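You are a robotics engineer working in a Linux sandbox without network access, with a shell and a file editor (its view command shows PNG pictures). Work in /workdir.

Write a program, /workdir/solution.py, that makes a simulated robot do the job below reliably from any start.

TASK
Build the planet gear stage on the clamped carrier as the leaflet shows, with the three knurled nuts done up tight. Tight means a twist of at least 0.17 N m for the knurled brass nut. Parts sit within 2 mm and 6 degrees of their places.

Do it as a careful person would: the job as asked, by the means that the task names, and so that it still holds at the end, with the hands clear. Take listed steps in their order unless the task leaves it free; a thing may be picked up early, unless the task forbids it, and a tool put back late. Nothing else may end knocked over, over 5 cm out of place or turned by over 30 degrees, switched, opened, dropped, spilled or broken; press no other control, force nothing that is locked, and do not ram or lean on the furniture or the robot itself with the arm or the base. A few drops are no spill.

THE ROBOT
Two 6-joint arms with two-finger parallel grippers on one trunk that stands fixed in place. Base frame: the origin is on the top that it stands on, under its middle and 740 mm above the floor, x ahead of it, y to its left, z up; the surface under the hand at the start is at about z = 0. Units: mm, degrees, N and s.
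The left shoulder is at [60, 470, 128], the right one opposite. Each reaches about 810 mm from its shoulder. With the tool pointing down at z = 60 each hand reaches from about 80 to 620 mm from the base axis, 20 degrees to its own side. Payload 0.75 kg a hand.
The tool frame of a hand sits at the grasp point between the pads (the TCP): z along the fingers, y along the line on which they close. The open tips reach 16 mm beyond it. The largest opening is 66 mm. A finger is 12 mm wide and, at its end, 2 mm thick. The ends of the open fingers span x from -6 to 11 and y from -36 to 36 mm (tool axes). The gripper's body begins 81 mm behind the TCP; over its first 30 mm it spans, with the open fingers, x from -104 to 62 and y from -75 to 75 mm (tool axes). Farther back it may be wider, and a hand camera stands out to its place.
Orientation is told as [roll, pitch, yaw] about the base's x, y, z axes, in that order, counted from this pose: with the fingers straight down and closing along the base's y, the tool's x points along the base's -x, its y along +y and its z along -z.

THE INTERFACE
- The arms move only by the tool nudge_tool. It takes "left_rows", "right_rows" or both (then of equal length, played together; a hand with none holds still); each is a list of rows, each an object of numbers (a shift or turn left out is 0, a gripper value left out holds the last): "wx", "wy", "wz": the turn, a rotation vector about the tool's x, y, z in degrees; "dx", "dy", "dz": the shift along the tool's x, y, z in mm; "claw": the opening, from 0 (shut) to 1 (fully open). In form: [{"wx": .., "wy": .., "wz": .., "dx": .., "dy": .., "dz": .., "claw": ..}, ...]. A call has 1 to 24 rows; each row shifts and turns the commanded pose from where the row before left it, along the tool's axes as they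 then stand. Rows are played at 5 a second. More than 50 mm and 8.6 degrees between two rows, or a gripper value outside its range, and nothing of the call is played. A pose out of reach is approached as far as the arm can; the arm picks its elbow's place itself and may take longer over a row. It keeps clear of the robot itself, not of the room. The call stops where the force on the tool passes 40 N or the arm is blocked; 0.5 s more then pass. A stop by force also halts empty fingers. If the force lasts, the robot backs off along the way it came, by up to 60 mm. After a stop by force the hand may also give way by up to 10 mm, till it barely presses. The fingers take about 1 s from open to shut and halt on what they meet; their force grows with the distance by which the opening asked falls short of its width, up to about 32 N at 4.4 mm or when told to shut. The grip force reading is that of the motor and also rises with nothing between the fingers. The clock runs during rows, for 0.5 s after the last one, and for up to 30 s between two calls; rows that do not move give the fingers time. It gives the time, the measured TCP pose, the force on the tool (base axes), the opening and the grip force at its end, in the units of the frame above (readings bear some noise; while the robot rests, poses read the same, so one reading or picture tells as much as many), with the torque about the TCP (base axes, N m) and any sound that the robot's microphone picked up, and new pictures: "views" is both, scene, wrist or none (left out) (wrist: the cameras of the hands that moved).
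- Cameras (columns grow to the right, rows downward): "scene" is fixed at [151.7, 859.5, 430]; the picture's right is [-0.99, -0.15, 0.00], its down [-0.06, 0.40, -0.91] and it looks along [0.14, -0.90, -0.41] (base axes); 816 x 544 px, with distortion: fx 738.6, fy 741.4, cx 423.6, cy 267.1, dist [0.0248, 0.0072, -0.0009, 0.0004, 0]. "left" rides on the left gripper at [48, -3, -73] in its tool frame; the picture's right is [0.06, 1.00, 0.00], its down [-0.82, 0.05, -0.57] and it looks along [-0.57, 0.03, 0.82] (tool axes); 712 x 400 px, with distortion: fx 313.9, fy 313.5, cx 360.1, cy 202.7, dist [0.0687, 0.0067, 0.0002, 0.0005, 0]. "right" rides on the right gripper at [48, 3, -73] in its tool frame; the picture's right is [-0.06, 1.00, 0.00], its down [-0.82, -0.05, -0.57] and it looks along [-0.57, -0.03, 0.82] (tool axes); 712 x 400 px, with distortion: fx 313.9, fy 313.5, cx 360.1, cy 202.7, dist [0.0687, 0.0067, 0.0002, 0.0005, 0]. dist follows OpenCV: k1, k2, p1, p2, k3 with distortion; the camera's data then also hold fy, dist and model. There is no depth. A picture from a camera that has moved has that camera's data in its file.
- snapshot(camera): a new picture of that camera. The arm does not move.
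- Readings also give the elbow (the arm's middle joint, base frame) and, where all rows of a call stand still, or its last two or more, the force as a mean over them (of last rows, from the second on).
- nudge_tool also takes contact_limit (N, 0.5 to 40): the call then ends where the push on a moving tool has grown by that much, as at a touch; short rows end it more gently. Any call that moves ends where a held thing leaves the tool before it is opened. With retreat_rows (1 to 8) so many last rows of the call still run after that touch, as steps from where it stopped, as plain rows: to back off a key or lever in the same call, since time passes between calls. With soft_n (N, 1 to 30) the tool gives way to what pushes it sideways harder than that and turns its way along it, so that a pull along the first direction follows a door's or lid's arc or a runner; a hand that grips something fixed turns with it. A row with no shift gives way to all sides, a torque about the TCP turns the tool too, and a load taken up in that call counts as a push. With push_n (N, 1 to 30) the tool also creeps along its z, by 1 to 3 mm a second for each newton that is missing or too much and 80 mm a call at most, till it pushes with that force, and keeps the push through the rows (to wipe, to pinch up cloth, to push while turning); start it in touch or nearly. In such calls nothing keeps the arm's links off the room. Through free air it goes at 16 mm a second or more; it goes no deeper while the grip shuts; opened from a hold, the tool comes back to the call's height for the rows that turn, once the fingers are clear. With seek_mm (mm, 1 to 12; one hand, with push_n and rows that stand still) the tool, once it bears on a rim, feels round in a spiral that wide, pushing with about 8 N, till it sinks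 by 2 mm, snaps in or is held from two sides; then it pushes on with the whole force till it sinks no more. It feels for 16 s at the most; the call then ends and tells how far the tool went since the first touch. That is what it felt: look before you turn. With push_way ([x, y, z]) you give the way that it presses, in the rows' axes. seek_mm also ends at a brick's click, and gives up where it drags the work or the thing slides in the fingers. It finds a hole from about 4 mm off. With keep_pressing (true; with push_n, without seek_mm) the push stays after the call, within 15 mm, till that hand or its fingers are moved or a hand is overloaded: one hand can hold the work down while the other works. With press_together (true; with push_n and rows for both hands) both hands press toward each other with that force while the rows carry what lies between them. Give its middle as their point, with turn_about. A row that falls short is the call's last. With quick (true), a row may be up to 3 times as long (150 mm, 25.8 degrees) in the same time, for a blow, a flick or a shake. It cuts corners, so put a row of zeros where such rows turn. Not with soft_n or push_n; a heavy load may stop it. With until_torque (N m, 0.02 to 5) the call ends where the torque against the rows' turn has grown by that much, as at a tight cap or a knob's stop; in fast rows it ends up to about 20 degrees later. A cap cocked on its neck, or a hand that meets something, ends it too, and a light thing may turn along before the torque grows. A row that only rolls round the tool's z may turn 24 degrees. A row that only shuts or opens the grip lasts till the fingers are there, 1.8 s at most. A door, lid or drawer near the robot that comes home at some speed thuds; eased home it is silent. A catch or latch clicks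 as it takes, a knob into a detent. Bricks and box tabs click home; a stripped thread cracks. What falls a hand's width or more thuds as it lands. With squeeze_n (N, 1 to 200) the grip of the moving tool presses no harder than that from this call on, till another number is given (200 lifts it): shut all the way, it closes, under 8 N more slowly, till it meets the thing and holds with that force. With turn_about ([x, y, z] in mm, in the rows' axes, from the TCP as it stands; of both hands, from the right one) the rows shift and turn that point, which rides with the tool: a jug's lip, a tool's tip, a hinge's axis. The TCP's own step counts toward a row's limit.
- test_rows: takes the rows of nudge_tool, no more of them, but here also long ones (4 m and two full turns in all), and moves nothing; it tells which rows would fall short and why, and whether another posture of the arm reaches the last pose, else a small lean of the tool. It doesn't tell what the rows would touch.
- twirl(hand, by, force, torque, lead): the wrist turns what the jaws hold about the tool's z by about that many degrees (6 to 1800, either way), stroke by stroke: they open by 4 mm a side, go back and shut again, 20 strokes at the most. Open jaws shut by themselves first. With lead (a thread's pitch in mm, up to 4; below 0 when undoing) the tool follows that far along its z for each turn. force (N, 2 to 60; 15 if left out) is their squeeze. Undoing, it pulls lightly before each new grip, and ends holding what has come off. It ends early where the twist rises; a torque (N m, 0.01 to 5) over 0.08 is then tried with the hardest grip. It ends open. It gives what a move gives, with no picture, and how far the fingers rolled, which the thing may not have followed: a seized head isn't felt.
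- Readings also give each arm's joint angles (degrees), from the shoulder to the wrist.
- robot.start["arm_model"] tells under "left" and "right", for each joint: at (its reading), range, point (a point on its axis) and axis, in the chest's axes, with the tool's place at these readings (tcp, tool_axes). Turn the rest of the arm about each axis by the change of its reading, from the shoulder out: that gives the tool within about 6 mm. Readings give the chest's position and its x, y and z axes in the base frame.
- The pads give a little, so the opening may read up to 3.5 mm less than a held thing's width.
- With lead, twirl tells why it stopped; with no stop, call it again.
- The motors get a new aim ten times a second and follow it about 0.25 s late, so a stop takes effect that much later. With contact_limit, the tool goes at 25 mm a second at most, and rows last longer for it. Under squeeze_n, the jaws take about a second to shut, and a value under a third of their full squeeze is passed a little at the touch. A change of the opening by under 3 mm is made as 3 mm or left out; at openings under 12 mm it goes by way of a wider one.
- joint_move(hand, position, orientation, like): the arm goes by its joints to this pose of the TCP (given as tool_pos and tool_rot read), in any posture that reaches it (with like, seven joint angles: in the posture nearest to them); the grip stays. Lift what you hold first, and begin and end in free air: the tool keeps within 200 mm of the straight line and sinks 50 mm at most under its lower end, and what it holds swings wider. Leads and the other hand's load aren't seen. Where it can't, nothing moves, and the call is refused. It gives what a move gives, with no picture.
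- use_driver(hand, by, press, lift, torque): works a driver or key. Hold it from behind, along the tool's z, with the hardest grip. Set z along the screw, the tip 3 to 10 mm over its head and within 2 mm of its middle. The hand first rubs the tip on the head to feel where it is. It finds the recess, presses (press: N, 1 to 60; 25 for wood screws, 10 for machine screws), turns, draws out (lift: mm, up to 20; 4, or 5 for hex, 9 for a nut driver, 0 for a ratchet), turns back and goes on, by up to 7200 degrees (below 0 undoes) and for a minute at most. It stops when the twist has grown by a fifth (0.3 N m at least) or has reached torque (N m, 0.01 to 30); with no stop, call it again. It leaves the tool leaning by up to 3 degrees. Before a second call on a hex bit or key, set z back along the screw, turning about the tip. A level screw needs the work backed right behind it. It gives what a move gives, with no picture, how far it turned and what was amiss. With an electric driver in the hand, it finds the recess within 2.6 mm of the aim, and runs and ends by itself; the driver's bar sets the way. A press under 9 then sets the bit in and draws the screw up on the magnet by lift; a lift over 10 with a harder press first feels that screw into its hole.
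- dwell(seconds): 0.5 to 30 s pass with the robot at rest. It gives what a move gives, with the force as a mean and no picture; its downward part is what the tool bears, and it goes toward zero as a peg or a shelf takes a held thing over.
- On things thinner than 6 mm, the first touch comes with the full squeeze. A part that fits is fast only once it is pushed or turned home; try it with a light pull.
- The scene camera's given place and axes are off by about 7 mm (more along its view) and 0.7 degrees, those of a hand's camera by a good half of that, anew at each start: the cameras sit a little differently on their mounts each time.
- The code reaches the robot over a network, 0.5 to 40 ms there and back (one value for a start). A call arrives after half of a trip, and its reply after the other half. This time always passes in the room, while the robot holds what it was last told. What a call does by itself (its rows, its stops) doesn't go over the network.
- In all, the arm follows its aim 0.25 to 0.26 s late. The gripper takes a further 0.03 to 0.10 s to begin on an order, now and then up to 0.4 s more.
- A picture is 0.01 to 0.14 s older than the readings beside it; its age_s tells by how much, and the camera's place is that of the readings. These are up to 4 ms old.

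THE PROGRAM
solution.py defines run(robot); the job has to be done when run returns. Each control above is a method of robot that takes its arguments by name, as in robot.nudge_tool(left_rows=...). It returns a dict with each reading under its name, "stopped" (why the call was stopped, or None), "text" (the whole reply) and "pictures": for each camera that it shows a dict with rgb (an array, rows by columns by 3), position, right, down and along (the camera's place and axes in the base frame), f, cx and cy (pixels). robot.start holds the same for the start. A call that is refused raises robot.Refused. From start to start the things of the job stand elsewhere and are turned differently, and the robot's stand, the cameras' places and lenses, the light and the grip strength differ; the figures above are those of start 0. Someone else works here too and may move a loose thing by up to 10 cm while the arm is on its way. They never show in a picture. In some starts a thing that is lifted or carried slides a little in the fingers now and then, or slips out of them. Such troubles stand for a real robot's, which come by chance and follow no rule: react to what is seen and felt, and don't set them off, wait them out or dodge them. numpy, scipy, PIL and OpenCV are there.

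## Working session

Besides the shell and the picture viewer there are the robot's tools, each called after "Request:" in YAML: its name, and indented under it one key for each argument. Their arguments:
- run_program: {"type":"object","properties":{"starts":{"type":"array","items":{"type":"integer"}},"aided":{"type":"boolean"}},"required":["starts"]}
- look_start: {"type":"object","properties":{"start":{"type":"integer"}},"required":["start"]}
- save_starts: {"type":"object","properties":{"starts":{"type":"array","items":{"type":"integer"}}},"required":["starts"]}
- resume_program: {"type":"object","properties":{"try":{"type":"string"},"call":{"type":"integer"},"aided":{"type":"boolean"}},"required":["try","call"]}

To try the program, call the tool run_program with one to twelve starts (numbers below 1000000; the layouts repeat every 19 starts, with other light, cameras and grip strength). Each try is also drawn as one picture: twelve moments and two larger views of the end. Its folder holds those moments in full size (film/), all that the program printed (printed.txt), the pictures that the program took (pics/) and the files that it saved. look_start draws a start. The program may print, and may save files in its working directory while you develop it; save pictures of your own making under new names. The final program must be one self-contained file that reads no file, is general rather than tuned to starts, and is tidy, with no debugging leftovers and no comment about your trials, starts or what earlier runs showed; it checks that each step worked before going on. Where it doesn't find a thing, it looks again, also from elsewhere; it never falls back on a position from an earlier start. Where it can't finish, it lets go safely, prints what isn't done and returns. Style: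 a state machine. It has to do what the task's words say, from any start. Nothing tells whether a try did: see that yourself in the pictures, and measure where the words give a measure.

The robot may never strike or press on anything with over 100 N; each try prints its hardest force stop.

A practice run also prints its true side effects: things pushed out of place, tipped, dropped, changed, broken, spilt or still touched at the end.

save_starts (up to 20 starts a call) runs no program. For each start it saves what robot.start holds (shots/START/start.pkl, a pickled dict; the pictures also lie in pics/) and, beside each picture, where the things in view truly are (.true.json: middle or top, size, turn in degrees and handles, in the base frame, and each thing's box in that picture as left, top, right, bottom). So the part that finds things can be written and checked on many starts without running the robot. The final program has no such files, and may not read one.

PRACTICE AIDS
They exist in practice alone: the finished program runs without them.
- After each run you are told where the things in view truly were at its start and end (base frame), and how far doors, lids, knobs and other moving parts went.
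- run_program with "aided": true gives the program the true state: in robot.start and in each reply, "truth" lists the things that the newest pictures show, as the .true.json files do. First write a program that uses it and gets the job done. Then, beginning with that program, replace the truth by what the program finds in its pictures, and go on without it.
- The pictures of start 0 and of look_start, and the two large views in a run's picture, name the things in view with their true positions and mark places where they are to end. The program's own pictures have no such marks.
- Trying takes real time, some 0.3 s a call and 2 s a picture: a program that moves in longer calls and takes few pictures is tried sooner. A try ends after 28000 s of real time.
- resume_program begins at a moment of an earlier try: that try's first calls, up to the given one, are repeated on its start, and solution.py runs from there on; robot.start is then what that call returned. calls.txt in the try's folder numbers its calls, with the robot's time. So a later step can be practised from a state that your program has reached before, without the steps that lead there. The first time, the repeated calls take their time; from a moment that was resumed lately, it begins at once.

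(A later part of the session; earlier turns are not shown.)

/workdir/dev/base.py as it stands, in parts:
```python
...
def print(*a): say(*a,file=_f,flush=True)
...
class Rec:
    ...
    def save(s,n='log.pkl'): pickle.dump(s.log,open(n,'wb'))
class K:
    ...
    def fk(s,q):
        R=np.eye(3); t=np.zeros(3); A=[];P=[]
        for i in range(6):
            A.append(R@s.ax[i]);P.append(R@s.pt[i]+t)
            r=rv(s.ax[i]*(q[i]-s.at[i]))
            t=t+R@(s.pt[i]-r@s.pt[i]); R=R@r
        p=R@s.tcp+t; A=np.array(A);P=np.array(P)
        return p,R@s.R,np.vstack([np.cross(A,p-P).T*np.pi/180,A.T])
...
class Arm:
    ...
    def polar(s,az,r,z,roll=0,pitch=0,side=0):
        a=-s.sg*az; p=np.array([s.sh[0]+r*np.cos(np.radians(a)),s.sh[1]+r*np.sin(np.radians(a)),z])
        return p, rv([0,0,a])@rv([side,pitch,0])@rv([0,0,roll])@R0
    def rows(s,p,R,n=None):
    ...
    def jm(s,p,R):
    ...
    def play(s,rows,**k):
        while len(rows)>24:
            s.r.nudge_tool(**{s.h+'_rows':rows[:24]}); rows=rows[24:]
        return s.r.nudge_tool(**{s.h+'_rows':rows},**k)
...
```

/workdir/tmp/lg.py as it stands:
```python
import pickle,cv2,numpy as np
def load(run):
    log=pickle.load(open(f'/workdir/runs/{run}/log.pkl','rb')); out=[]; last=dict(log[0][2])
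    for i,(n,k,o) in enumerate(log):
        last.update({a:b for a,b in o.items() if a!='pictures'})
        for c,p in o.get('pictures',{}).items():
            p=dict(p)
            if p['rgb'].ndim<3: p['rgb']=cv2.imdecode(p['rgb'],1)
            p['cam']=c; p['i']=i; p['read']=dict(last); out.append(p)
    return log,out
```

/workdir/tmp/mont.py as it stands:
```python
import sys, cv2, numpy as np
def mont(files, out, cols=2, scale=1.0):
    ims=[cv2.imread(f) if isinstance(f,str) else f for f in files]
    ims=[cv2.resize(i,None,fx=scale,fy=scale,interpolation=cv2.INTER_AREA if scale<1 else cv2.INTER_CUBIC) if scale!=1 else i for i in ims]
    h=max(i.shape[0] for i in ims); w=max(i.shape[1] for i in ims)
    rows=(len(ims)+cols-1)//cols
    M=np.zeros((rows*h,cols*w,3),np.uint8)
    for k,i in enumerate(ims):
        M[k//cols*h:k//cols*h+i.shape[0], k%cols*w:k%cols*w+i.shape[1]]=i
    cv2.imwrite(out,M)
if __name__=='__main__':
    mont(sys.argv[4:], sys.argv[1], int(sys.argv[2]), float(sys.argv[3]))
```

```bash
cd /workdir; cat > dev/e3.py <<'E'
def run(robot):
    r=Rec(robot); t0=time.time(); x0=r.start['left_tool_pos'][0]
    try:
        L=Arm(r,'left'); Rr=Arm(r,'right')
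        Rr.jm(*Rr.polar(0,300,200)); L.jm(*L.polar(0,300,200))
        def at(A,c):
            d=np.array(c[:2])-A.sh[:2]; return -A.sg*np.degrees(np.arctan2(d[1],d[0])), np.linalg.norm(d)
        if abs(x0-277.2)<2 or abs(x0-327.2)<2:
            if x0<300: todo=[(L,(408,383),39),(L,(289,178),16),(L,(184,338),19),(Rr,(397,-341),54),(Rr,(298,-384),22),(Rr,(284,-204),8),(Rr,(138,-270),18)]
            else:
                T={}
                for t in r.start['truth']: T.setdefault(t['name'],[]).append(t['centre'][:2])
                todo=[(Rr,T['carrier top plate'][0],17),(Rr,T['toothed ring gear'][0],18),(Rr,T['sun gear shaft'][0],54)]
            for A,c,h in todo:
                az,rr=at(A,c)
                A.jm(*A.polar(az,rr,150))
                for (dr,z,roll,pitch) in [(0,h+45,0,0),(0,h+25,0,0),(0,h+25,70,0),(0,h+25,-70,0),(35,h+35,0,12),(-30,h+35,0,-25),(-45,max(h*.7,0)+35,0,-42)]:
                    p,R=A.polar(az,rr+dr,z+4,roll,pitch)
                    if A.jm(p,R): r.snapshot(camera=A.h)
                A.jm(*A.polar(az,rr-20,150))
        else:
            A,c=(L,(330,-15)) if x0>320 else (Rr,(335,-75))
            az,rr=at(A,c); A.jm(*A.polar(az,rr-15,150)); A.jm(*A.polar(az,rr-15,112)); q0=A.cq.copy()
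            for j,st in enumerate((.1,.3,.3,.2,.2,.2)):
                q=q0.copy()
                for d in [1]*5+[-1]*10+[1]*7+[-2]:
                    q[j]+=d*st; p,R,_=A.k.fk(q); o=A.play(A.rows(p,R),views='wrist'); r.log[-1][1]['cq']=A.cq.copy()
    finally:
        r.save(); print(time.time()-t0)
E
cat dev/base.py dev/e3.py > solution.py
```

```text
(no output)
```

Request:
run_program:
  starts: [0,8,10,13]
  aided: true

```text
start 0: the program ran to its end; ended at 97 s after 108 calls; force stops 0; side effects: none; picture: runs/005_start0/film.png
truly, at the start (base frame, mm): planet pin middle [326.0, 76.0, 20.0], turned 144.0 degrees; flanged bronze bush middle [471.0, -118.0, 10.0], turned -74.0 degrees; planet gear middle [508.0, 168.0, 8.0], turned -12.0 degrees; planet pin middle [408.0, 383.0, 20.0], turned 68.0 degrees; flanged bronze bush middle [238.0, -109.0, 10.0], turned 102.0 degrees; planet gear middle [187.0, 3.0, 8.0], turned 71.0 degrees; planet pin middle [234.0, 11.0, 20.0], turned 42.0 degrees; flanged bronze bush middle [184.0, 338.0, 10.0], turned -130.0 degrees; planet gear middle [289.0, 178.0, 8.0], turned 31.0 degrees; toothed ring gear middle [138.0, -270.0, 9.0], turned -43.0 degrees; sun gear shaft middle [397.0, -341.0, 27.0], turned -100.0 degrees; carrier top plate middle [494.0, 61.0, 9.0], turned -73.0 degrees; sun shaft bearing middle [284.0, -204.0, 4.0], turned 136.0 degrees; knurled brass nut middle [380.0, -460.0, 11.0], turned 154.0 degrees; knurled brass nut middle [298.0, -384.0, 11.0], turned -7.0 degrees; knurled brass nut middle [462.0, -353.0, 11.0], turned -166.0 degrees
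truly, at the end (base frame, mm): planet pin middle [326.0, 76.0, 20.0], turned 144.0 degrees; flanged bronze bush middle [471.0, -118.0, 10.0], turned -74.0 degrees; planet gear middle [508.0, 168.0, 8.0], turned -12.0 degrees; planet pin middle [408.0, 383.0, 20.0], turned 68.0 degrees; flanged bronze bush middle [238.0, -109.0, 10.0], turned 102.0 degrees; planet gear middle [187.0, 3.0, 8.0], turned 71.0 degrees; planet pin middle [234.0, 11.0, 20.0], turned 42.0 degrees; flanged bronze bush middle [184.0, 338.0, 10.0], turned -130.0 degrees; planet gear middle [289.0, 178.0, 8.0], turned 31.0 degrees; toothed ring gear middle [138.0, -270.0, 9.0], turned -43.0 degrees; sun gear shaft middle [397.0, -341.0, 27.0], turned -100.0 degrees; carrier top plate middle [494.0, 61.0, 9.0], turned -73.0 degrees; sun shaft bearing middle [284.0, -204.0, 4.0], turned 136.0 degrees; knurled brass nut middle [380.0, -460.0, 11.0], turned 154.0 degrees; knurled brass nut middle [298.0, -384.0, 11.0], turned -7.0 degrees; knurled brass nut middle [462.0, -353.0, 11.0], turned -166.0 degrees

start 8: the program ran to its end; ended at 47 s after 50 calls; force stops 0; side effects: none; picture: runs/005_start8/film.png
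truly, at the start (base frame, mm): planet pin middle [375.0, 153.0, 20.0], turned 115.0 degrees; flanged bronze bush middle [118.0, 303.0, 10.0], turned 27.0 degrees; planet gear middle [532.0, 245.0, 8.0], turned -10.0 degrees; planet pin middle [260.0, 253.0, 20.0], turned 175.0 degrees; flanged bronze bush middle [217.0, 415.0, 10.0], turned 62.0 degrees; planet gear middle [527.0, 149.0, 8.0], turned -81.0 degrees; planet pin middle [185.0, 141.0, 20.0], turned -160.0 degrees; flanged bronze bush middle [413.0, 270.0, 10.0], turned 108.0 degrees; planet gear middle [329.0, 239.0, 8.0], turned 168.0 degrees; toothed ring gear middle [183.0, -190.0, 9.0], turned -160.0 degrees; sun gear shaft middle [448.0, -219.0, 27.0], turned 51.0 degrees; carrier top plate middle [350.0, -163.0, 9.0], turned 78.0 degrees; sun shaft bearing middle [489.0, -112.0, 4.0], turned 43.0 degrees; knurled brass nut middle [344.0, -422.0, 11.0], turned -146.0 degrees; knurled brass nut middle [440.0, -381.0, 11.0], turned 26.0 degrees; knurled brass nut middle [500.0, -312.0, 11.0], turned -3.0 degrees
truly, at the end (base frame, mm): planet pin middle [375.0, 153.0, 20.0], turned 115.0 degrees; flanged bronze bush middle [118.0, 303.0, 10.0], turned 27.0 degrees; planet gear middle [532.0, 245.0, 8.0], turned -10.0 degrees; planet pin middle [260.0, 253.0, 20.0], turned 175.0 degrees; flanged bronze bush middle [217.0, 415.0, 10.0], turned 62.0 degrees; planet gear middle [527.0, 149.0, 8.0], turned -81.0 degrees; planet pin middle [185.0, 141.0, 20.0], turned -160.0 degrees; flanged bronze bush middle [413.0, 270.0, 10.0], turned 108.0 degrees; planet gear middle [329.0, 239.0, 8.0], turned 168.0 degrees; toothed ring gear middle [183.0, -190.0, 9.0], turned -160.0 degrees; sun gear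 shaft middle [448.0, -219.0, 27.0], turned 51.0 degrees; carrier top plate middle [350.0, -163.0, 9.0], turned 78.0 degrees; sun shaft bearing middle [489.0, -112.0, 4.0], turned 43.0 degrees; knurled brass nut middle [344.0, -422.0, 11.0], turned -146.0 degrees; knurled brass nut middle [440.0, -381.0, 11.0], turned 26.0 degrees; knurled brass nut middle [500.0, -312.0, 11.0], turned -3.0 degrees

start 10: the program ran to its end; ended at 110 s after 142 calls; force stops 0; side effects: none; picture: runs/005_start10/film.png
truly, at the start (base frame, mm): planet pin middle [417.0, 367.0, 20.0], turned 136.0 degrees; flanged bronze bush middle [437.0, 91.0, 10.0], turned -134.0 degrees; planet gear middle [340.0, 140.0, 8.0], turned -32.0 degrees; planet pin middle [355.0, 196.0, 20.0], turned -33.0 degrees; flanged bronze bush middle [448.0, -28.0, 10.0], turned -167.0 degrees; planet gear middle [261.0, 215.0, 8.0], turned -43.0 degrees; planet pin middle [179.0, 131.0, 20.0], turned 108.0 degrees; planet gear middle [491.0, 166.0, 8.0], turned 22.0 degrees; toothed ring gear middle [181.0, -158.0, 9.0], turned 171.0 degrees; sun gear shaft middle [402.0, -197.0, 27.0], turned -44.0 degrees; carrier top plate middle [409.0, -446.0, 9.0], turned 53.0 degrees; sun shaft bearing middle [399.0, -325.0, 4.0], turned 94.0 degrees; knurled brass nut middle [496.0, -137.0, 11.0], turned 176.0 degrees; knurled brass nut middle [446.0, -348.0, 11.0], turned 21.0 degrees; knurled brass nut middle [287.0, -264.0, 11.0], turned 34.0 degrees; leaflet middle [631.0, 16.0, 133.0], turned -91.0 degrees
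truly, at the end (base frame, mm): planet pin middle [417.0, 367.0, 20.0], turned 136.0 degrees; flanged bronze bush middle [437.0, 91.0, 10.0], turned -134.0 degrees; planet gear middle [340.0, 140.0, 8.0], turned -32.0 degrees; planet pin middle [355.0, 196.0, 20.0], turned -33.0 degrees; flanged bronze bush middle [448.0, -28.0, 10.0], turned -167.0 degrees; planet gear middle [261.0, 215.0, 8.0], turned -43.0 degrees; planet pin middle [179.0, 131.0, 20.0], turned 108.0 degrees; planet gear middle [491.0, 166.0, 8.0], turned 22.0 degrees; toothed ring gear middle [181.0, -158.0, 9.0], turned 171.0 degrees; sun gear shaft middle [402.0, -197.0, 27.0], turned -44.0 degrees; carrier top plate middle [409.0, -446.0, 9.0], turned 53.0 degrees; sun shaft bearing middle [399.0, -325.0, 4.0], turned 94.0 degrees; knurled brass nut middle [496.0, -137.0, 11.0], turned 176.0 degrees; knurled brass nut middle [446.0, -348.0, 11.0], turned 21.0 degrees; knurled brass nut middle [287.0, -264.0, 11.0], turned 34.0 degrees; leaflet middle [631.0, 16.0, 133.0], turned -91.0 degrees

start 13: the program ran to its end; ended at 112 s after 142 calls; force stops 0; side effects: none; picture: runs/005_start13/film.png
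truly, at the start (base frame, mm): planet pin middle [480.0, 300.0, 20.0], turned 66.0 degrees; flanged bronze bush middle [317.0, -179.0, 10.0], turned -39.0 degrees; planet gear middle [474.0, 39.0, 8.0], turned 153.0 degrees; planet pin middle [469.0, 145.0, 20.0], turned 141.0 degrees; flanged bronze bush middle [308.0, 278.0, 10.0], turned -79.0 degrees; planet gear middle [269.0, 231.0, 8.0], turned 7.0 degrees; planet pin middle [329.0, 428.0, 20.0], turned -32.0 degrees; flanged bronze bush middle [451.0, -29.0, 10.0], turned 37.0 degrees; planet gear middle [232.0, 291.0, 8.0], turned 65.0 degrees; toothed ring gear middle [434.0, -427.0, 9.0], turned 131.0 degrees; sun gear shaft middle [249.0, -273.0, 27.0], turned -144.0 degrees; carrier top plate middle [236.0, -424.0, 9.0], turned 179.0 degrees; sun shaft bearing middle [394.0, -162.0, 4.0], turned 81.0 degrees; knurled brass nut middle [504.0, -192.0, 11.0], turned 74.0 degrees; knurled brass nut middle [240.0, -212.0, 11.0], turned 52.0 degrees; leaflet middle [662.0, -111.0, 133.0], turned -90.0 degrees
truly, at the end (base frame, mm): planet pin middle [480.0, 300.0, 20.0], turned 66.0 degrees; flanged bronze bush middle [317.0, -179.0, 10.0], turned -39.0 degrees; planet gear middle [474.0, 39.0, 8.0], turned 153.0 degrees; planet pin middle [469.0, 145.0, 20.0], turned 141.0 degrees; flanged bronze bush middle [308.0, 278.0, 10.0], turned -79.0 degrees; planet gear middle [269.0, 231.0, 8.0], turned 7.0 degrees; planet pin middle [329.0, 428.0, 20.0], turned -32.0 degrees; flanged bronze bush middle [451.0, -29.0, 10.0], turned 37.0 degrees; planet gear middle [232.0, 291.0, 8.0], turned 65.0 degrees; toothed ring gear middle [434.0, -427.0, 9.0], turned 131.0 degrees; sun gear shaft middle [249.0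, -273.0, 27.0], turned -144.0 degrees; carrier top plate middle [236.0, -424.0, 9.0], turned 179.0 degrees; sun shaft bearing middle [394.0, -162.0, 4.0], turned 81.0 degrees; knurled brass nut middle [504.0, -192.0, 11.0], turned 74.0 degrees; knurled brass nut middle [240.0, -212.0, 11.0], turned 52.0 degrees; safety goggles middle [655.0, 425.0, 37.0], turned -105.0 degrees
```

```bash
cd /workdir
python3 - <<'E'
import sys; sys.path.insert(0,'tmp')
from lg import *; from mont import mont
log,P=load('005_start0'); P=P[3:]; log,Q=load('005_start8'); Q=Q[3:]
print(len(P),len(Q))
def crop(p,c,half):
    d=np.array(c)-p['position']; z=d@p['along']; u=p['cx']+p['f']*(d@p['right'])/z; v=p['cy']+p['f']*(d@p['down'])/z
    s=200/(half*p['f']/z); M=np.array([[-s,0,200+s*u],[0,-s,200+s*v]])
    im=cv2.warpAffine(p['rgb'][...,::-1],M,(400,400),flags=cv2.INTER_CUBIC); return (255*(im/255.)**.7).astype(np.uint8)
C=[(408,383,20),(289,178,8),(184,338,10),(397,-341,27),(298,-384,11),(284,-204,4)]; H=[28,25,21,36,22,21]
L=[crop(P[7*i+j],C[i],H[i]) for i in range(6) for j in (1,6)]
mont(L,'tmp/a.png',4)
E
```

```text
45 21
```

View /workdir/tmp/a.png

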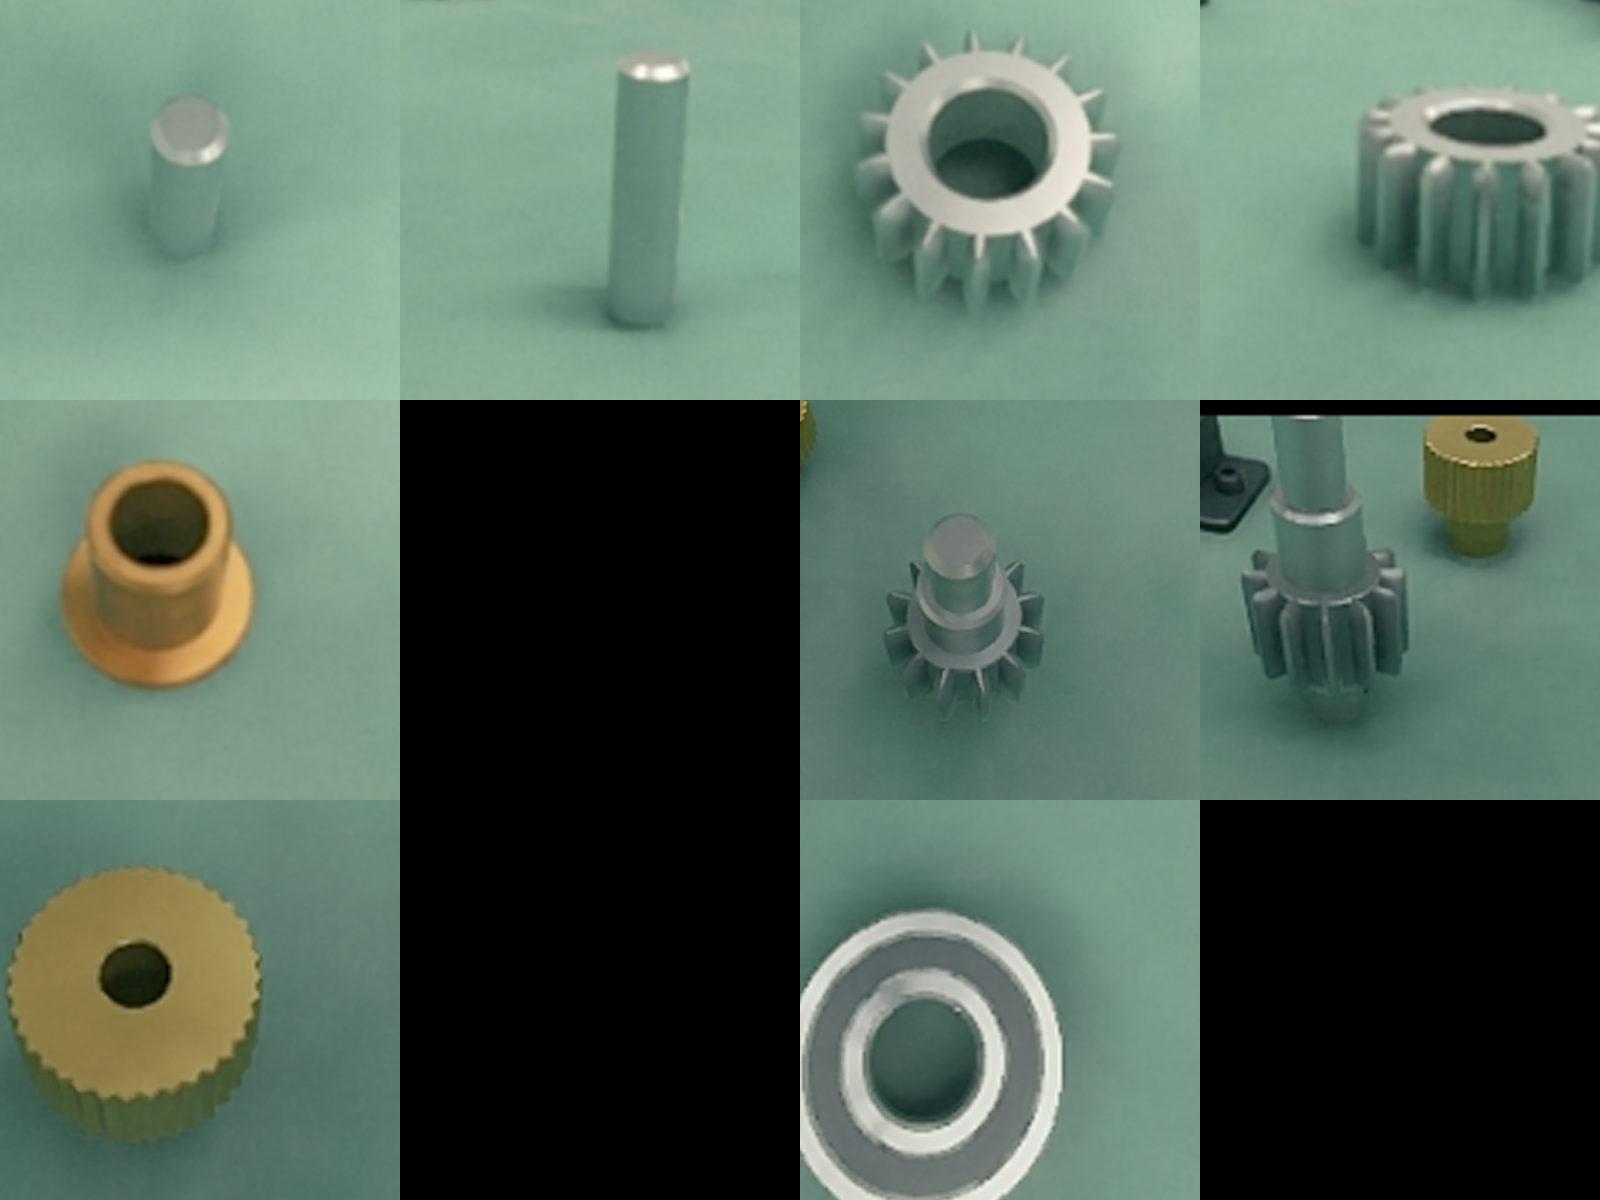

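```bash
cd /workdir; mkdir -p src; cat > src/10_geometry.py <<'E'
# ---------------------------------------------------------------- geometry (mm, degrees)

UP = np.array([0.0, 0.0, 1.0])
TOOL_DOWN = np.diag([-1.0, 1.0, -1.0])


def rot(vector):
    """Rotation matrix of a rotation vector."""
    return cv2.Rodrigues(np.radians(np.asarray(vector, float)))[0]


def rotvec(matrix):
    """Rotation vector of a rotation matrix or a pose."""
    return Rotation.from_matrix(matrix[:3, :3]).as_rotvec(degrees=True)


def pose(rotation=None, position=(0, 0, 0)):
    out = np.eye(4)
    if rotation is not None:
        out[:3, :3] = rotation
    out[:3, 3] = position
    return out


def upright(x, y, z=0.0, yaw=0.0):
    return pose(rot([0, 0, yaw]), [x, y, z])


def shifted(frame, by):
    return pose(frame[:3, :3], frame[:3, 3] + by)


def stepped(frame, step):
    """The pose after a shift and a turn about its own origin, both in the outer axes."""
    return pose(rot(step[3:]) @ frame[:3, :3], frame[:3, 3] + step[:3])


def step_between(a, b):
    """The step that takes pose a to pose b."""
    return np.r_[b[:3, 3] - a[:3, 3], rotvec(b[:3, :3] @ a[:3, :3].T)]


def inverse(frame):
    return pose(frame[:3, :3].T, -frame[:3, :3].T @ frame[:3, 3])


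def apply(frame, points):
    return np.asarray(points, float) @ frame[:3, :3].T + frame[:3, 3]


def polar(radius, angle):
    return radius * np.array([np.cos(np.radians(angle)), np.sin(np.radians(angle))])


def bearing_of(vector):
    return np.degrees(np.arctan2(vector[1], vector[0]))


def yaw_of(frame):
    return bearing_of(frame[:2, 0])


def tilt_of(frame):
    return np.degrees(np.arccos(np.clip(frame[2, 2], -1, 1)))


def wrap(angle, period=360.0):
    return (angle + period / 2) % period - period / 2


def norm(vector):
    return float(np.linalg.norm(vector))


def unit(vectors):
    return vectors / (np.linalg.norm(vectors, axis=-1, keepdims=True) + 1e-12)


E
cat > src/20_edges.py <<'E'
# ---------------------------------------------------------------- pictures and edge fitting

class Shape:
    """Edges of a thing in its own frame, and the upright tubes that make it opaque.

    rims: (x, y, radius, z, arc, weight), where arc says which half shows as an edge.
    sides: (x, y, radius, z0, z1, weight), the outlines of upright cylinders.
    lines: (from, to, weight).  tubes: (x, y, inner radius, outer radius, z0, z1).
    """

    ALL, NEAR, FAR = 0, 1, -1

    def __init__(self, rims=(), sides=(), lines=(), tubes=()):
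        self.rims, self.sides, self.lines = list(rims), list(sides), list(lines)
        self.tubes = np.array(list(tubes), float).reshape(-1, 6)

    def moved(self, x, y, z, yaw=0.0):
        frame = upright(x, y, z, yaw)

        def xy(item):
            return tuple(apply(frame, [item[0], item[1], 0])[:2])

        return Shape([(*xy(r), r[2], r[3] + z, *r[4:]) for r in self.rims],
                     [(*xy(s), s[2], s[3] + z, s[4] + z, s[5]) for s in self.sides],
                     [(apply(frame, a), apply(frame, b), w) for a, b, w in self.lines],
                     [(*xy(t), t[2], t[3], t[4] + z, t[5] + z) for t in self.tubes])

    def __add__(self, other):
        return Shape(self.rims + other.rims, self.sides + other.sides, self.lines + other.lines,
                     np.vstack([self.tubes, other.tubes]))

    def samples(self, eye, spacing):
        """Points, tangents and weights along the edges, for a camera at eye."""
        out = []
        for x, y, radius, z, arc, weight in self.rims:
            angles = np.linspace(0, 2 * np.pi, max(12, int(6.3 * radius / spacing)), endpoint=False)
            outward = np.c_[np.cos(angles), np.sin(angles), 0 * angles]
            if arc:
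                outward = outward[arc * outward[:, :2] @ unit(eye[:2] - (x, y)) > -0.1]
            out.append((outward * radius + (x, y, z), np.cross(UP, outward), weight))
        lines = list(self.lines)
        for x, y, radius, z0, z1, weight in self.sides:
            away = eye[:2] - (x, y)
            if norm(away) > 1.2 * radius:
                half = np.degrees(np.arccos(radius / norm(away)))
                for sign in (-1, 1):
                    foot = polar(radius, bearing_of(away) + sign * half) + (x, y)
                    lines.append(((*foot, z0), (*foot, z1), weight))
        for a, b, weight in lines:
            along = np.subtract(b, a)
            count = max(2, int(norm(along) / spacing))
            shares = (np.arange(count)[:, None] + 0.5) / count
            out.append((a + shares * along, np.tile(unit(along), (count, 1)), weight))
        return (np.vstack([o[0] for o in out]), np.vstack([o[1] for o in out]),
                np.concatenate([np.full(len(o[0]), float(o[2])) for o in out]))

    def hides(self, points, eye, margin=-0.25):
        """Which of the points lie behind a tube, grown by margin, for a camera at eye."""
        hidden = np.zeros(len(points), bool)
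        ray = eye - points
        rise = np.where(abs(ray[:, 2]) < 1e-6, 1e-6, ray[:, 2])
        flat = (ray[:, :2] ** 2).sum(1) + 1e-9
        for x, y, inner, outer, z0, z1 in self.tubes:
            a, b = (z0 - margin - points[:, 2]) / rise, (z1 + margin - points[:, 2]) / rise
            enter, leave = np.maximum(np.minimum(a, b), 0), np.minimum(np.maximum(a, b), 1)
            start = points[:, :2] - (x, y)
            closest = np.clip(-(start * ray[:, :2]).sum(1) / flat, enter, leave)
            near, first, last = (np.linalg.norm(start + t[:, None] * ray[:, :2], axis=1)
                                 for t in (closest, enter, leave))
            hidden |= (leave > enter) & (near < outer + margin) & (np.maximum(first, last) > inner - margin)
        return hidden


@dataclass
class Fit:
    pose: np.ndarray
    score: float          # share of the visible edge points that lie on an edge of the picture
    count: int            # number of visible edge points
    info: np.ndarray      # what the edges alone tell about a step of the pose


class View:
    """A picture, the pose of its camera, and the pixels that the fingers leave free."""

    def __init__(self, picture):
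        self.rgb = picture['rgb'].astype(np.float32)
        self.focal = np.array([picture['f'], picture.get('fy', picture['f'])])
        self.centre = np.array([picture['cx'], picture['cy']])
        self.dist = np.array(picture.get('dist', np.zeros(5)), float)
        axes = np.array([picture['right'], picture['down'], picture['along']]).T
        self.camera = pose(Rotation.from_matrix(axes).as_matrix(), picture['position'])
        self.free = np.ones(self.rgb.shape[:2], bool)
        self.smooth = cv2.GaussianBlur(self.rgb, (0, 0), 0.7)

    @property
    def eye(self):
        return self.camera[:3, 3]

    def project(self, points):
        local = apply(inverse(self.camera), points)
        flat = local[..., :2] / np.maximum(local[..., 2:], 1.0)
        x, y = flat[..., 0], flat[..., 1]
        r2 = np.minimum(x * x + y * y, 4.0)
        k1, k2, p1, p2, k3 = self.dist
        gain = 1 + r2 * (k1 + r2 * (k2 + r2 * k3))
        bent = np.stack([x * gain + 2 * p1 * x * y + p2 * (r2 + 2 * x * x),
                         y * gain + 2 * p2 * x * y + p1 * (r2 + 2 * y * y)], -1)
        return bent * self.focal + self.centre

    def rays(self, pixels):
        lens = np.array([[self.focal[0], 0, self.centre[0]], [0, self.focal[1], self.centre[1]], [0, 0, 1]])
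        flat = cv2.undistortPoints(np.array(pixels, float).reshape(-1, 1, 2), lens, self.dist).reshape(-1, 2)
        return np.c_[flat, np.ones(len(flat))] @ self.camera[:3, :3].T

    def on_level(self, pixels, z):
        """Where the rays through the pixels meet the level z."""
        rays = self.rays(pixels)
        return self.eye + rays * ((z - self.eye[2]) / np.minimum(rays[:, 2:], -0.05))

    def shows(self, pixels, border=3):
        height, width = self.free.shape
        u, v = np.round(pixels).astype(int).T
        inside = (u >= border) & (u < width - border) & (v >= border) & (v < height - border)
        return inside & self.free[np.clip(v, 0, height - 1), np.clip(u, 0, width - 1)]

    def edges(self, shape, frame, cover=(), pitch=3.0):
        """The shape's visible edge points, their tangents and weights, about pitch pixels apart.

        cover lists the (shape, pose) pairs of other things that may be in the way.
        """
        eye = apply(inverse(frame), self.eye)
        points, tangents, weights = shape.samples(eye, pitch * norm(eye) / self.focal[0])
        world = apply(frame, points)
        keep = self.shows(self.project(world))
        keep[keep] = ~shape.hides(points[keep], eye)
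        for other, other_frame in cover:
            back = inverse(other_frame)
            keep[keep] = ~other.hides(apply(back, world[keep]), apply(back, self.eye), 0.7)
        return points[keep], tangents[keep], weights[keep]

    def normals(self, frame, points, tangents):
        """The pixels of edge points and the edges' normals there."""
        pixels = self.project(apply(frame, points))
        along = unit(self.project(apply(frame, points + 0.1 * tangents)) - pixels)
        return pixels, along[:, ::-1] * (1, -1)

    def nearest_edges(self, pixels, normals, reach):
        """Offset along each normal to the likeliest edge within reach, and that edge's contrast."""
        offsets = np.arange(-np.ceil(reach) - 1, np.ceil(reach) + 1.1, 0.5)
        grid = (pixels[:, None] + offsets[:, None] * normals[:, None]).astype(np.float32)
        aside = (0.8 * normals[:, None, ::-1] * (1, -1)).astype(np.float32)
        profile = sum(cv2.remap(self.smooth, grid + side * aside, None, cv2.INTER_CUBIC,
                                borderMode=cv2.BORDER_REPLICATE) for side in (-1, 1)) / 2
        slope = np.linalg.norm(profile[:, 2:] - profile[:, :-2], axis=2)
        before, here, after = slope[:, :-2], slope[:, 1:-1], slope[:, 2:]
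        contrast = here / (profile[:, 2:-2].mean(2) + 40)
        merit = np.sqrt(contrast) * np.exp(-(offsets[2:-2] / reach) ** 2) * (here >= before) * (here > after)
        at = np.arange(len(pixels)), merit.argmax(1)
        fine = 0.25 * (before[at] - after[at]) / np.minimum(before[at] - 2 * here[at] + after[at], -1e-6)
        return offsets[2:-2][at[1]] + np.clip(fine, -0.25, 0.25), contrast[at] * (merit[at] > 0)

    def match(self, frame, points, tangents, weights, reach):
        """Offsets to the picture's edges, their robust weights, and their rates of change with a step."""
        pixels, normals = self.normals(frame, points, tangents)
        offsets, contrast = self.nearest_edges(pixels, normals, reach)
        trust = weights * np.clip(contrast / 0.08 - 0.25, 0, 1) / (1 + (offsets / (0.4 * reach)) ** 2) ** 2
        world = apply(frame, points)
        shift = np.stack([((self.project(world + 0.1 * axis) - pixels) * normals).sum(1) * 10
                          for axis in np.eye(3)], 1)
        return offsets, trust, np.c_[shift, np.radians(np.cross(world - frame[:3, 3], shift))]

    def fit(self, shape, frame, spread, cover=(), reaches=(4, 3, 2, 1.5, 1.5), prior=None):
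        """Pose of the shape that lays its edges on the picture's, starting at frame.

        spread gives how far the pose may lie from the prior (frame, if left out): six standard
        deviations or their covariance.
        """
        prior = frame if prior is None else prior
        spread = np.asarray(spread, float)
        stiffness = np.linalg.inv(spread if spread.ndim == 2 else np.diag(spread ** 2))
        for reach in reaches:
            points, tangents, weights = self.edges(shape, frame, cover)
            if len(points) < 8:
                return Fit(frame, 0.0, len(points), np.zeros((6, 6)))
            for _ in range(2):
                offsets, trust, rates = self.match(frame, points, tangents, weights, reach)
                weighted = rates.T * trust * (1.5 / reach) ** 2
                info = weighted @ rates
                pull = weighted @ offsets + stiffness @ step_between(frame, prior)
                frame = stepped(frame, np.linalg.solve(info + stiffness, pull))
        return Fit(frame, float(trust.sum() / weights.sum()), len(points), info)

    def search(self, shape, frame, radius, cover=()):
        """The frame, shifted across the line of sight by up to radius mm to where its edges fit best."""
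        points, tangents, weights = self.edges(shape, frame, cover, pitch=4.0)
        if len(points) < 8:
            return frame
        middle = apply(frame, points.mean(0))
        depth = (middle - self.eye) @ self.camera[:3, 2]
        span = int(np.ceil(radius * self.focal[0] / depth))
        pixels, normals = self.normals(frame, points, tangents)
        ways = np.round(bearing_of(normals.T) / 22.5).astype(int) % 8
        maps = np.pad(self.edge_maps, ((0, 0), (span, span), (span, span)), constant_values=0.15)
        votes = np.zeros((2 * span + 1, 2 * span + 1), np.float32)
        for (u, v), way, weight in zip(np.round(pixels).astype(int), ways, weights):
            votes += weight * maps[way, v:v + 2 * span + 1, u:u + 2 * span + 1]
        best = np.array(np.unravel_index(votes.argmax(), votes.shape))[::-1] - span
        return shifted(frame, self.eye + depth * self.rays(self.project(middle) + best)[0] - middle)

    @cached_property
    def edge_maps(self):
        """For eight directions, how clearly each pixel lies on an edge across that direction."""
        image = cv2.GaussianBlur(self.rgb, (0, 0), 1.2)
        light = image.mean(2, keepdims=True) + 40
        gx, gy = (cv2.Sobel(image, -1, *order, scale=0.125) / light for order in ((1, 0), (0, 1)))
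        xx, xy, yy = (gx * gx).sum(2), (gx * gy).sum(2), (gy * gy).sum(2)
        total = xx + yy + 1e-9
        strength = np.clip(np.sqrt(total) / 0.08 - 0.15, 0, 1)
        maps = []
        for way in range(8):
            c, s = polar(1, 22.5 * way).astype(np.float32)
            maps.append(np.where(self.free, strength * ((c * c * xx + 2 * c * s * xy + s * s * yy) / total) ** 3, 0.15))
        return np.array(maps, np.float32)

    @cached_property
    def tint(self):
        """Redness, blueness and brightness (logarithms), each counted from the green table's."""
        logs = np.log(cv2.GaussianBlur(self.rgb, (0, 0), 1.0) + 4)
        tint = np.dstack([logs[..., 0] - logs[..., 1], logs[..., 2] - logs[..., 1], logs[..., 1]])
        table = (tint[..., 0] < -0.18) & (tint[..., 1] < -0.04) & (tint[..., 2] > 4.1)
        return tint - np.median(tint[table] if table.sum() > 500 else tint.reshape(-1, 3), axis=0)


E
cat > src/00_head.py <<'E'
"""Builds the planet gear stage on the clamped carrier."""

from dataclasses import dataclass
from functools import cached_property

import cv2
import numpy as np
from scipy.spatial.transform import Rotation

E
cat > tmp/lib.py <<'E'
import glob,sys
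for _f in sorted(glob.glob('/workdir/src/[0-9]*.py')): exec(compile(open(_f).read(),_f,'exec'))
from lg import load
from mont import mont
np.set_printoptions(precision=2,suppress=True,linewidth=200)
def overlay(view,items,box=None,zoom=3,gam=.8):
    """items: (shape,frame,cover)"""
    pts=[]
    for it in items:
        p,t,w=view.edges(*it)
        if len(p)==0: pts.append((np.zeros((0,2)),[])); continue
        off,tr,_=view.match(it[1],p,t,w,1.5); pts.append((view.project(apply(it[1],p)),tr/w))
    if box is None:
        a=np.vstack([p for p,_ in pts]); box=np.r_[a.min(0)-8,a.max(0)+8]
    u0,v0,u1,v1=box
    if zoom>20: zoom=zoom/max(u1-u0,v1-v0)
    M=np.array([[zoom,0,-u0*zoom],[0,zoom,-v0*zoom]],float)
    im=cv2.warpAffine(view.rgb[...,::-1].copy(),M,(int((u1-u0)*zoom),int((v1-v0)*zoom)),flags=cv2.INTER_CUBIC)
    im=(255*(np.clip(im,0,255)/255)**gam).astype(np.uint8)
    for p,tr in pts:
        for (u,v),t in zip(p,tr): cv2.circle(im,(int((u-u0)*zoom*16),int((v-v0)*zoom*16)),14,(0,255,0) if t>.4 else (0,0,255),-1,cv2.LINE_AA,4)
    return im
E
python3 - <<'E'
import sys; sys.path.insert(0,'tmp')
from lg import *; from mont import mont
log,P=load('004_start0')
L=[(255*(P[j]['rgb'][...,::-1]/255.)**.6).astype(np.uint8) for j in (19,21,23,25)]
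print([(P[j]['cam'],P[j]['read']['left_opening']) for j in (19,21,23,25)])
mont(L,'tmp/a.png',2,1.2)
E
```

```text
[('right', 46.0), ('right', 26.0), ('right', 9.9), ('right', 65.8)]
```

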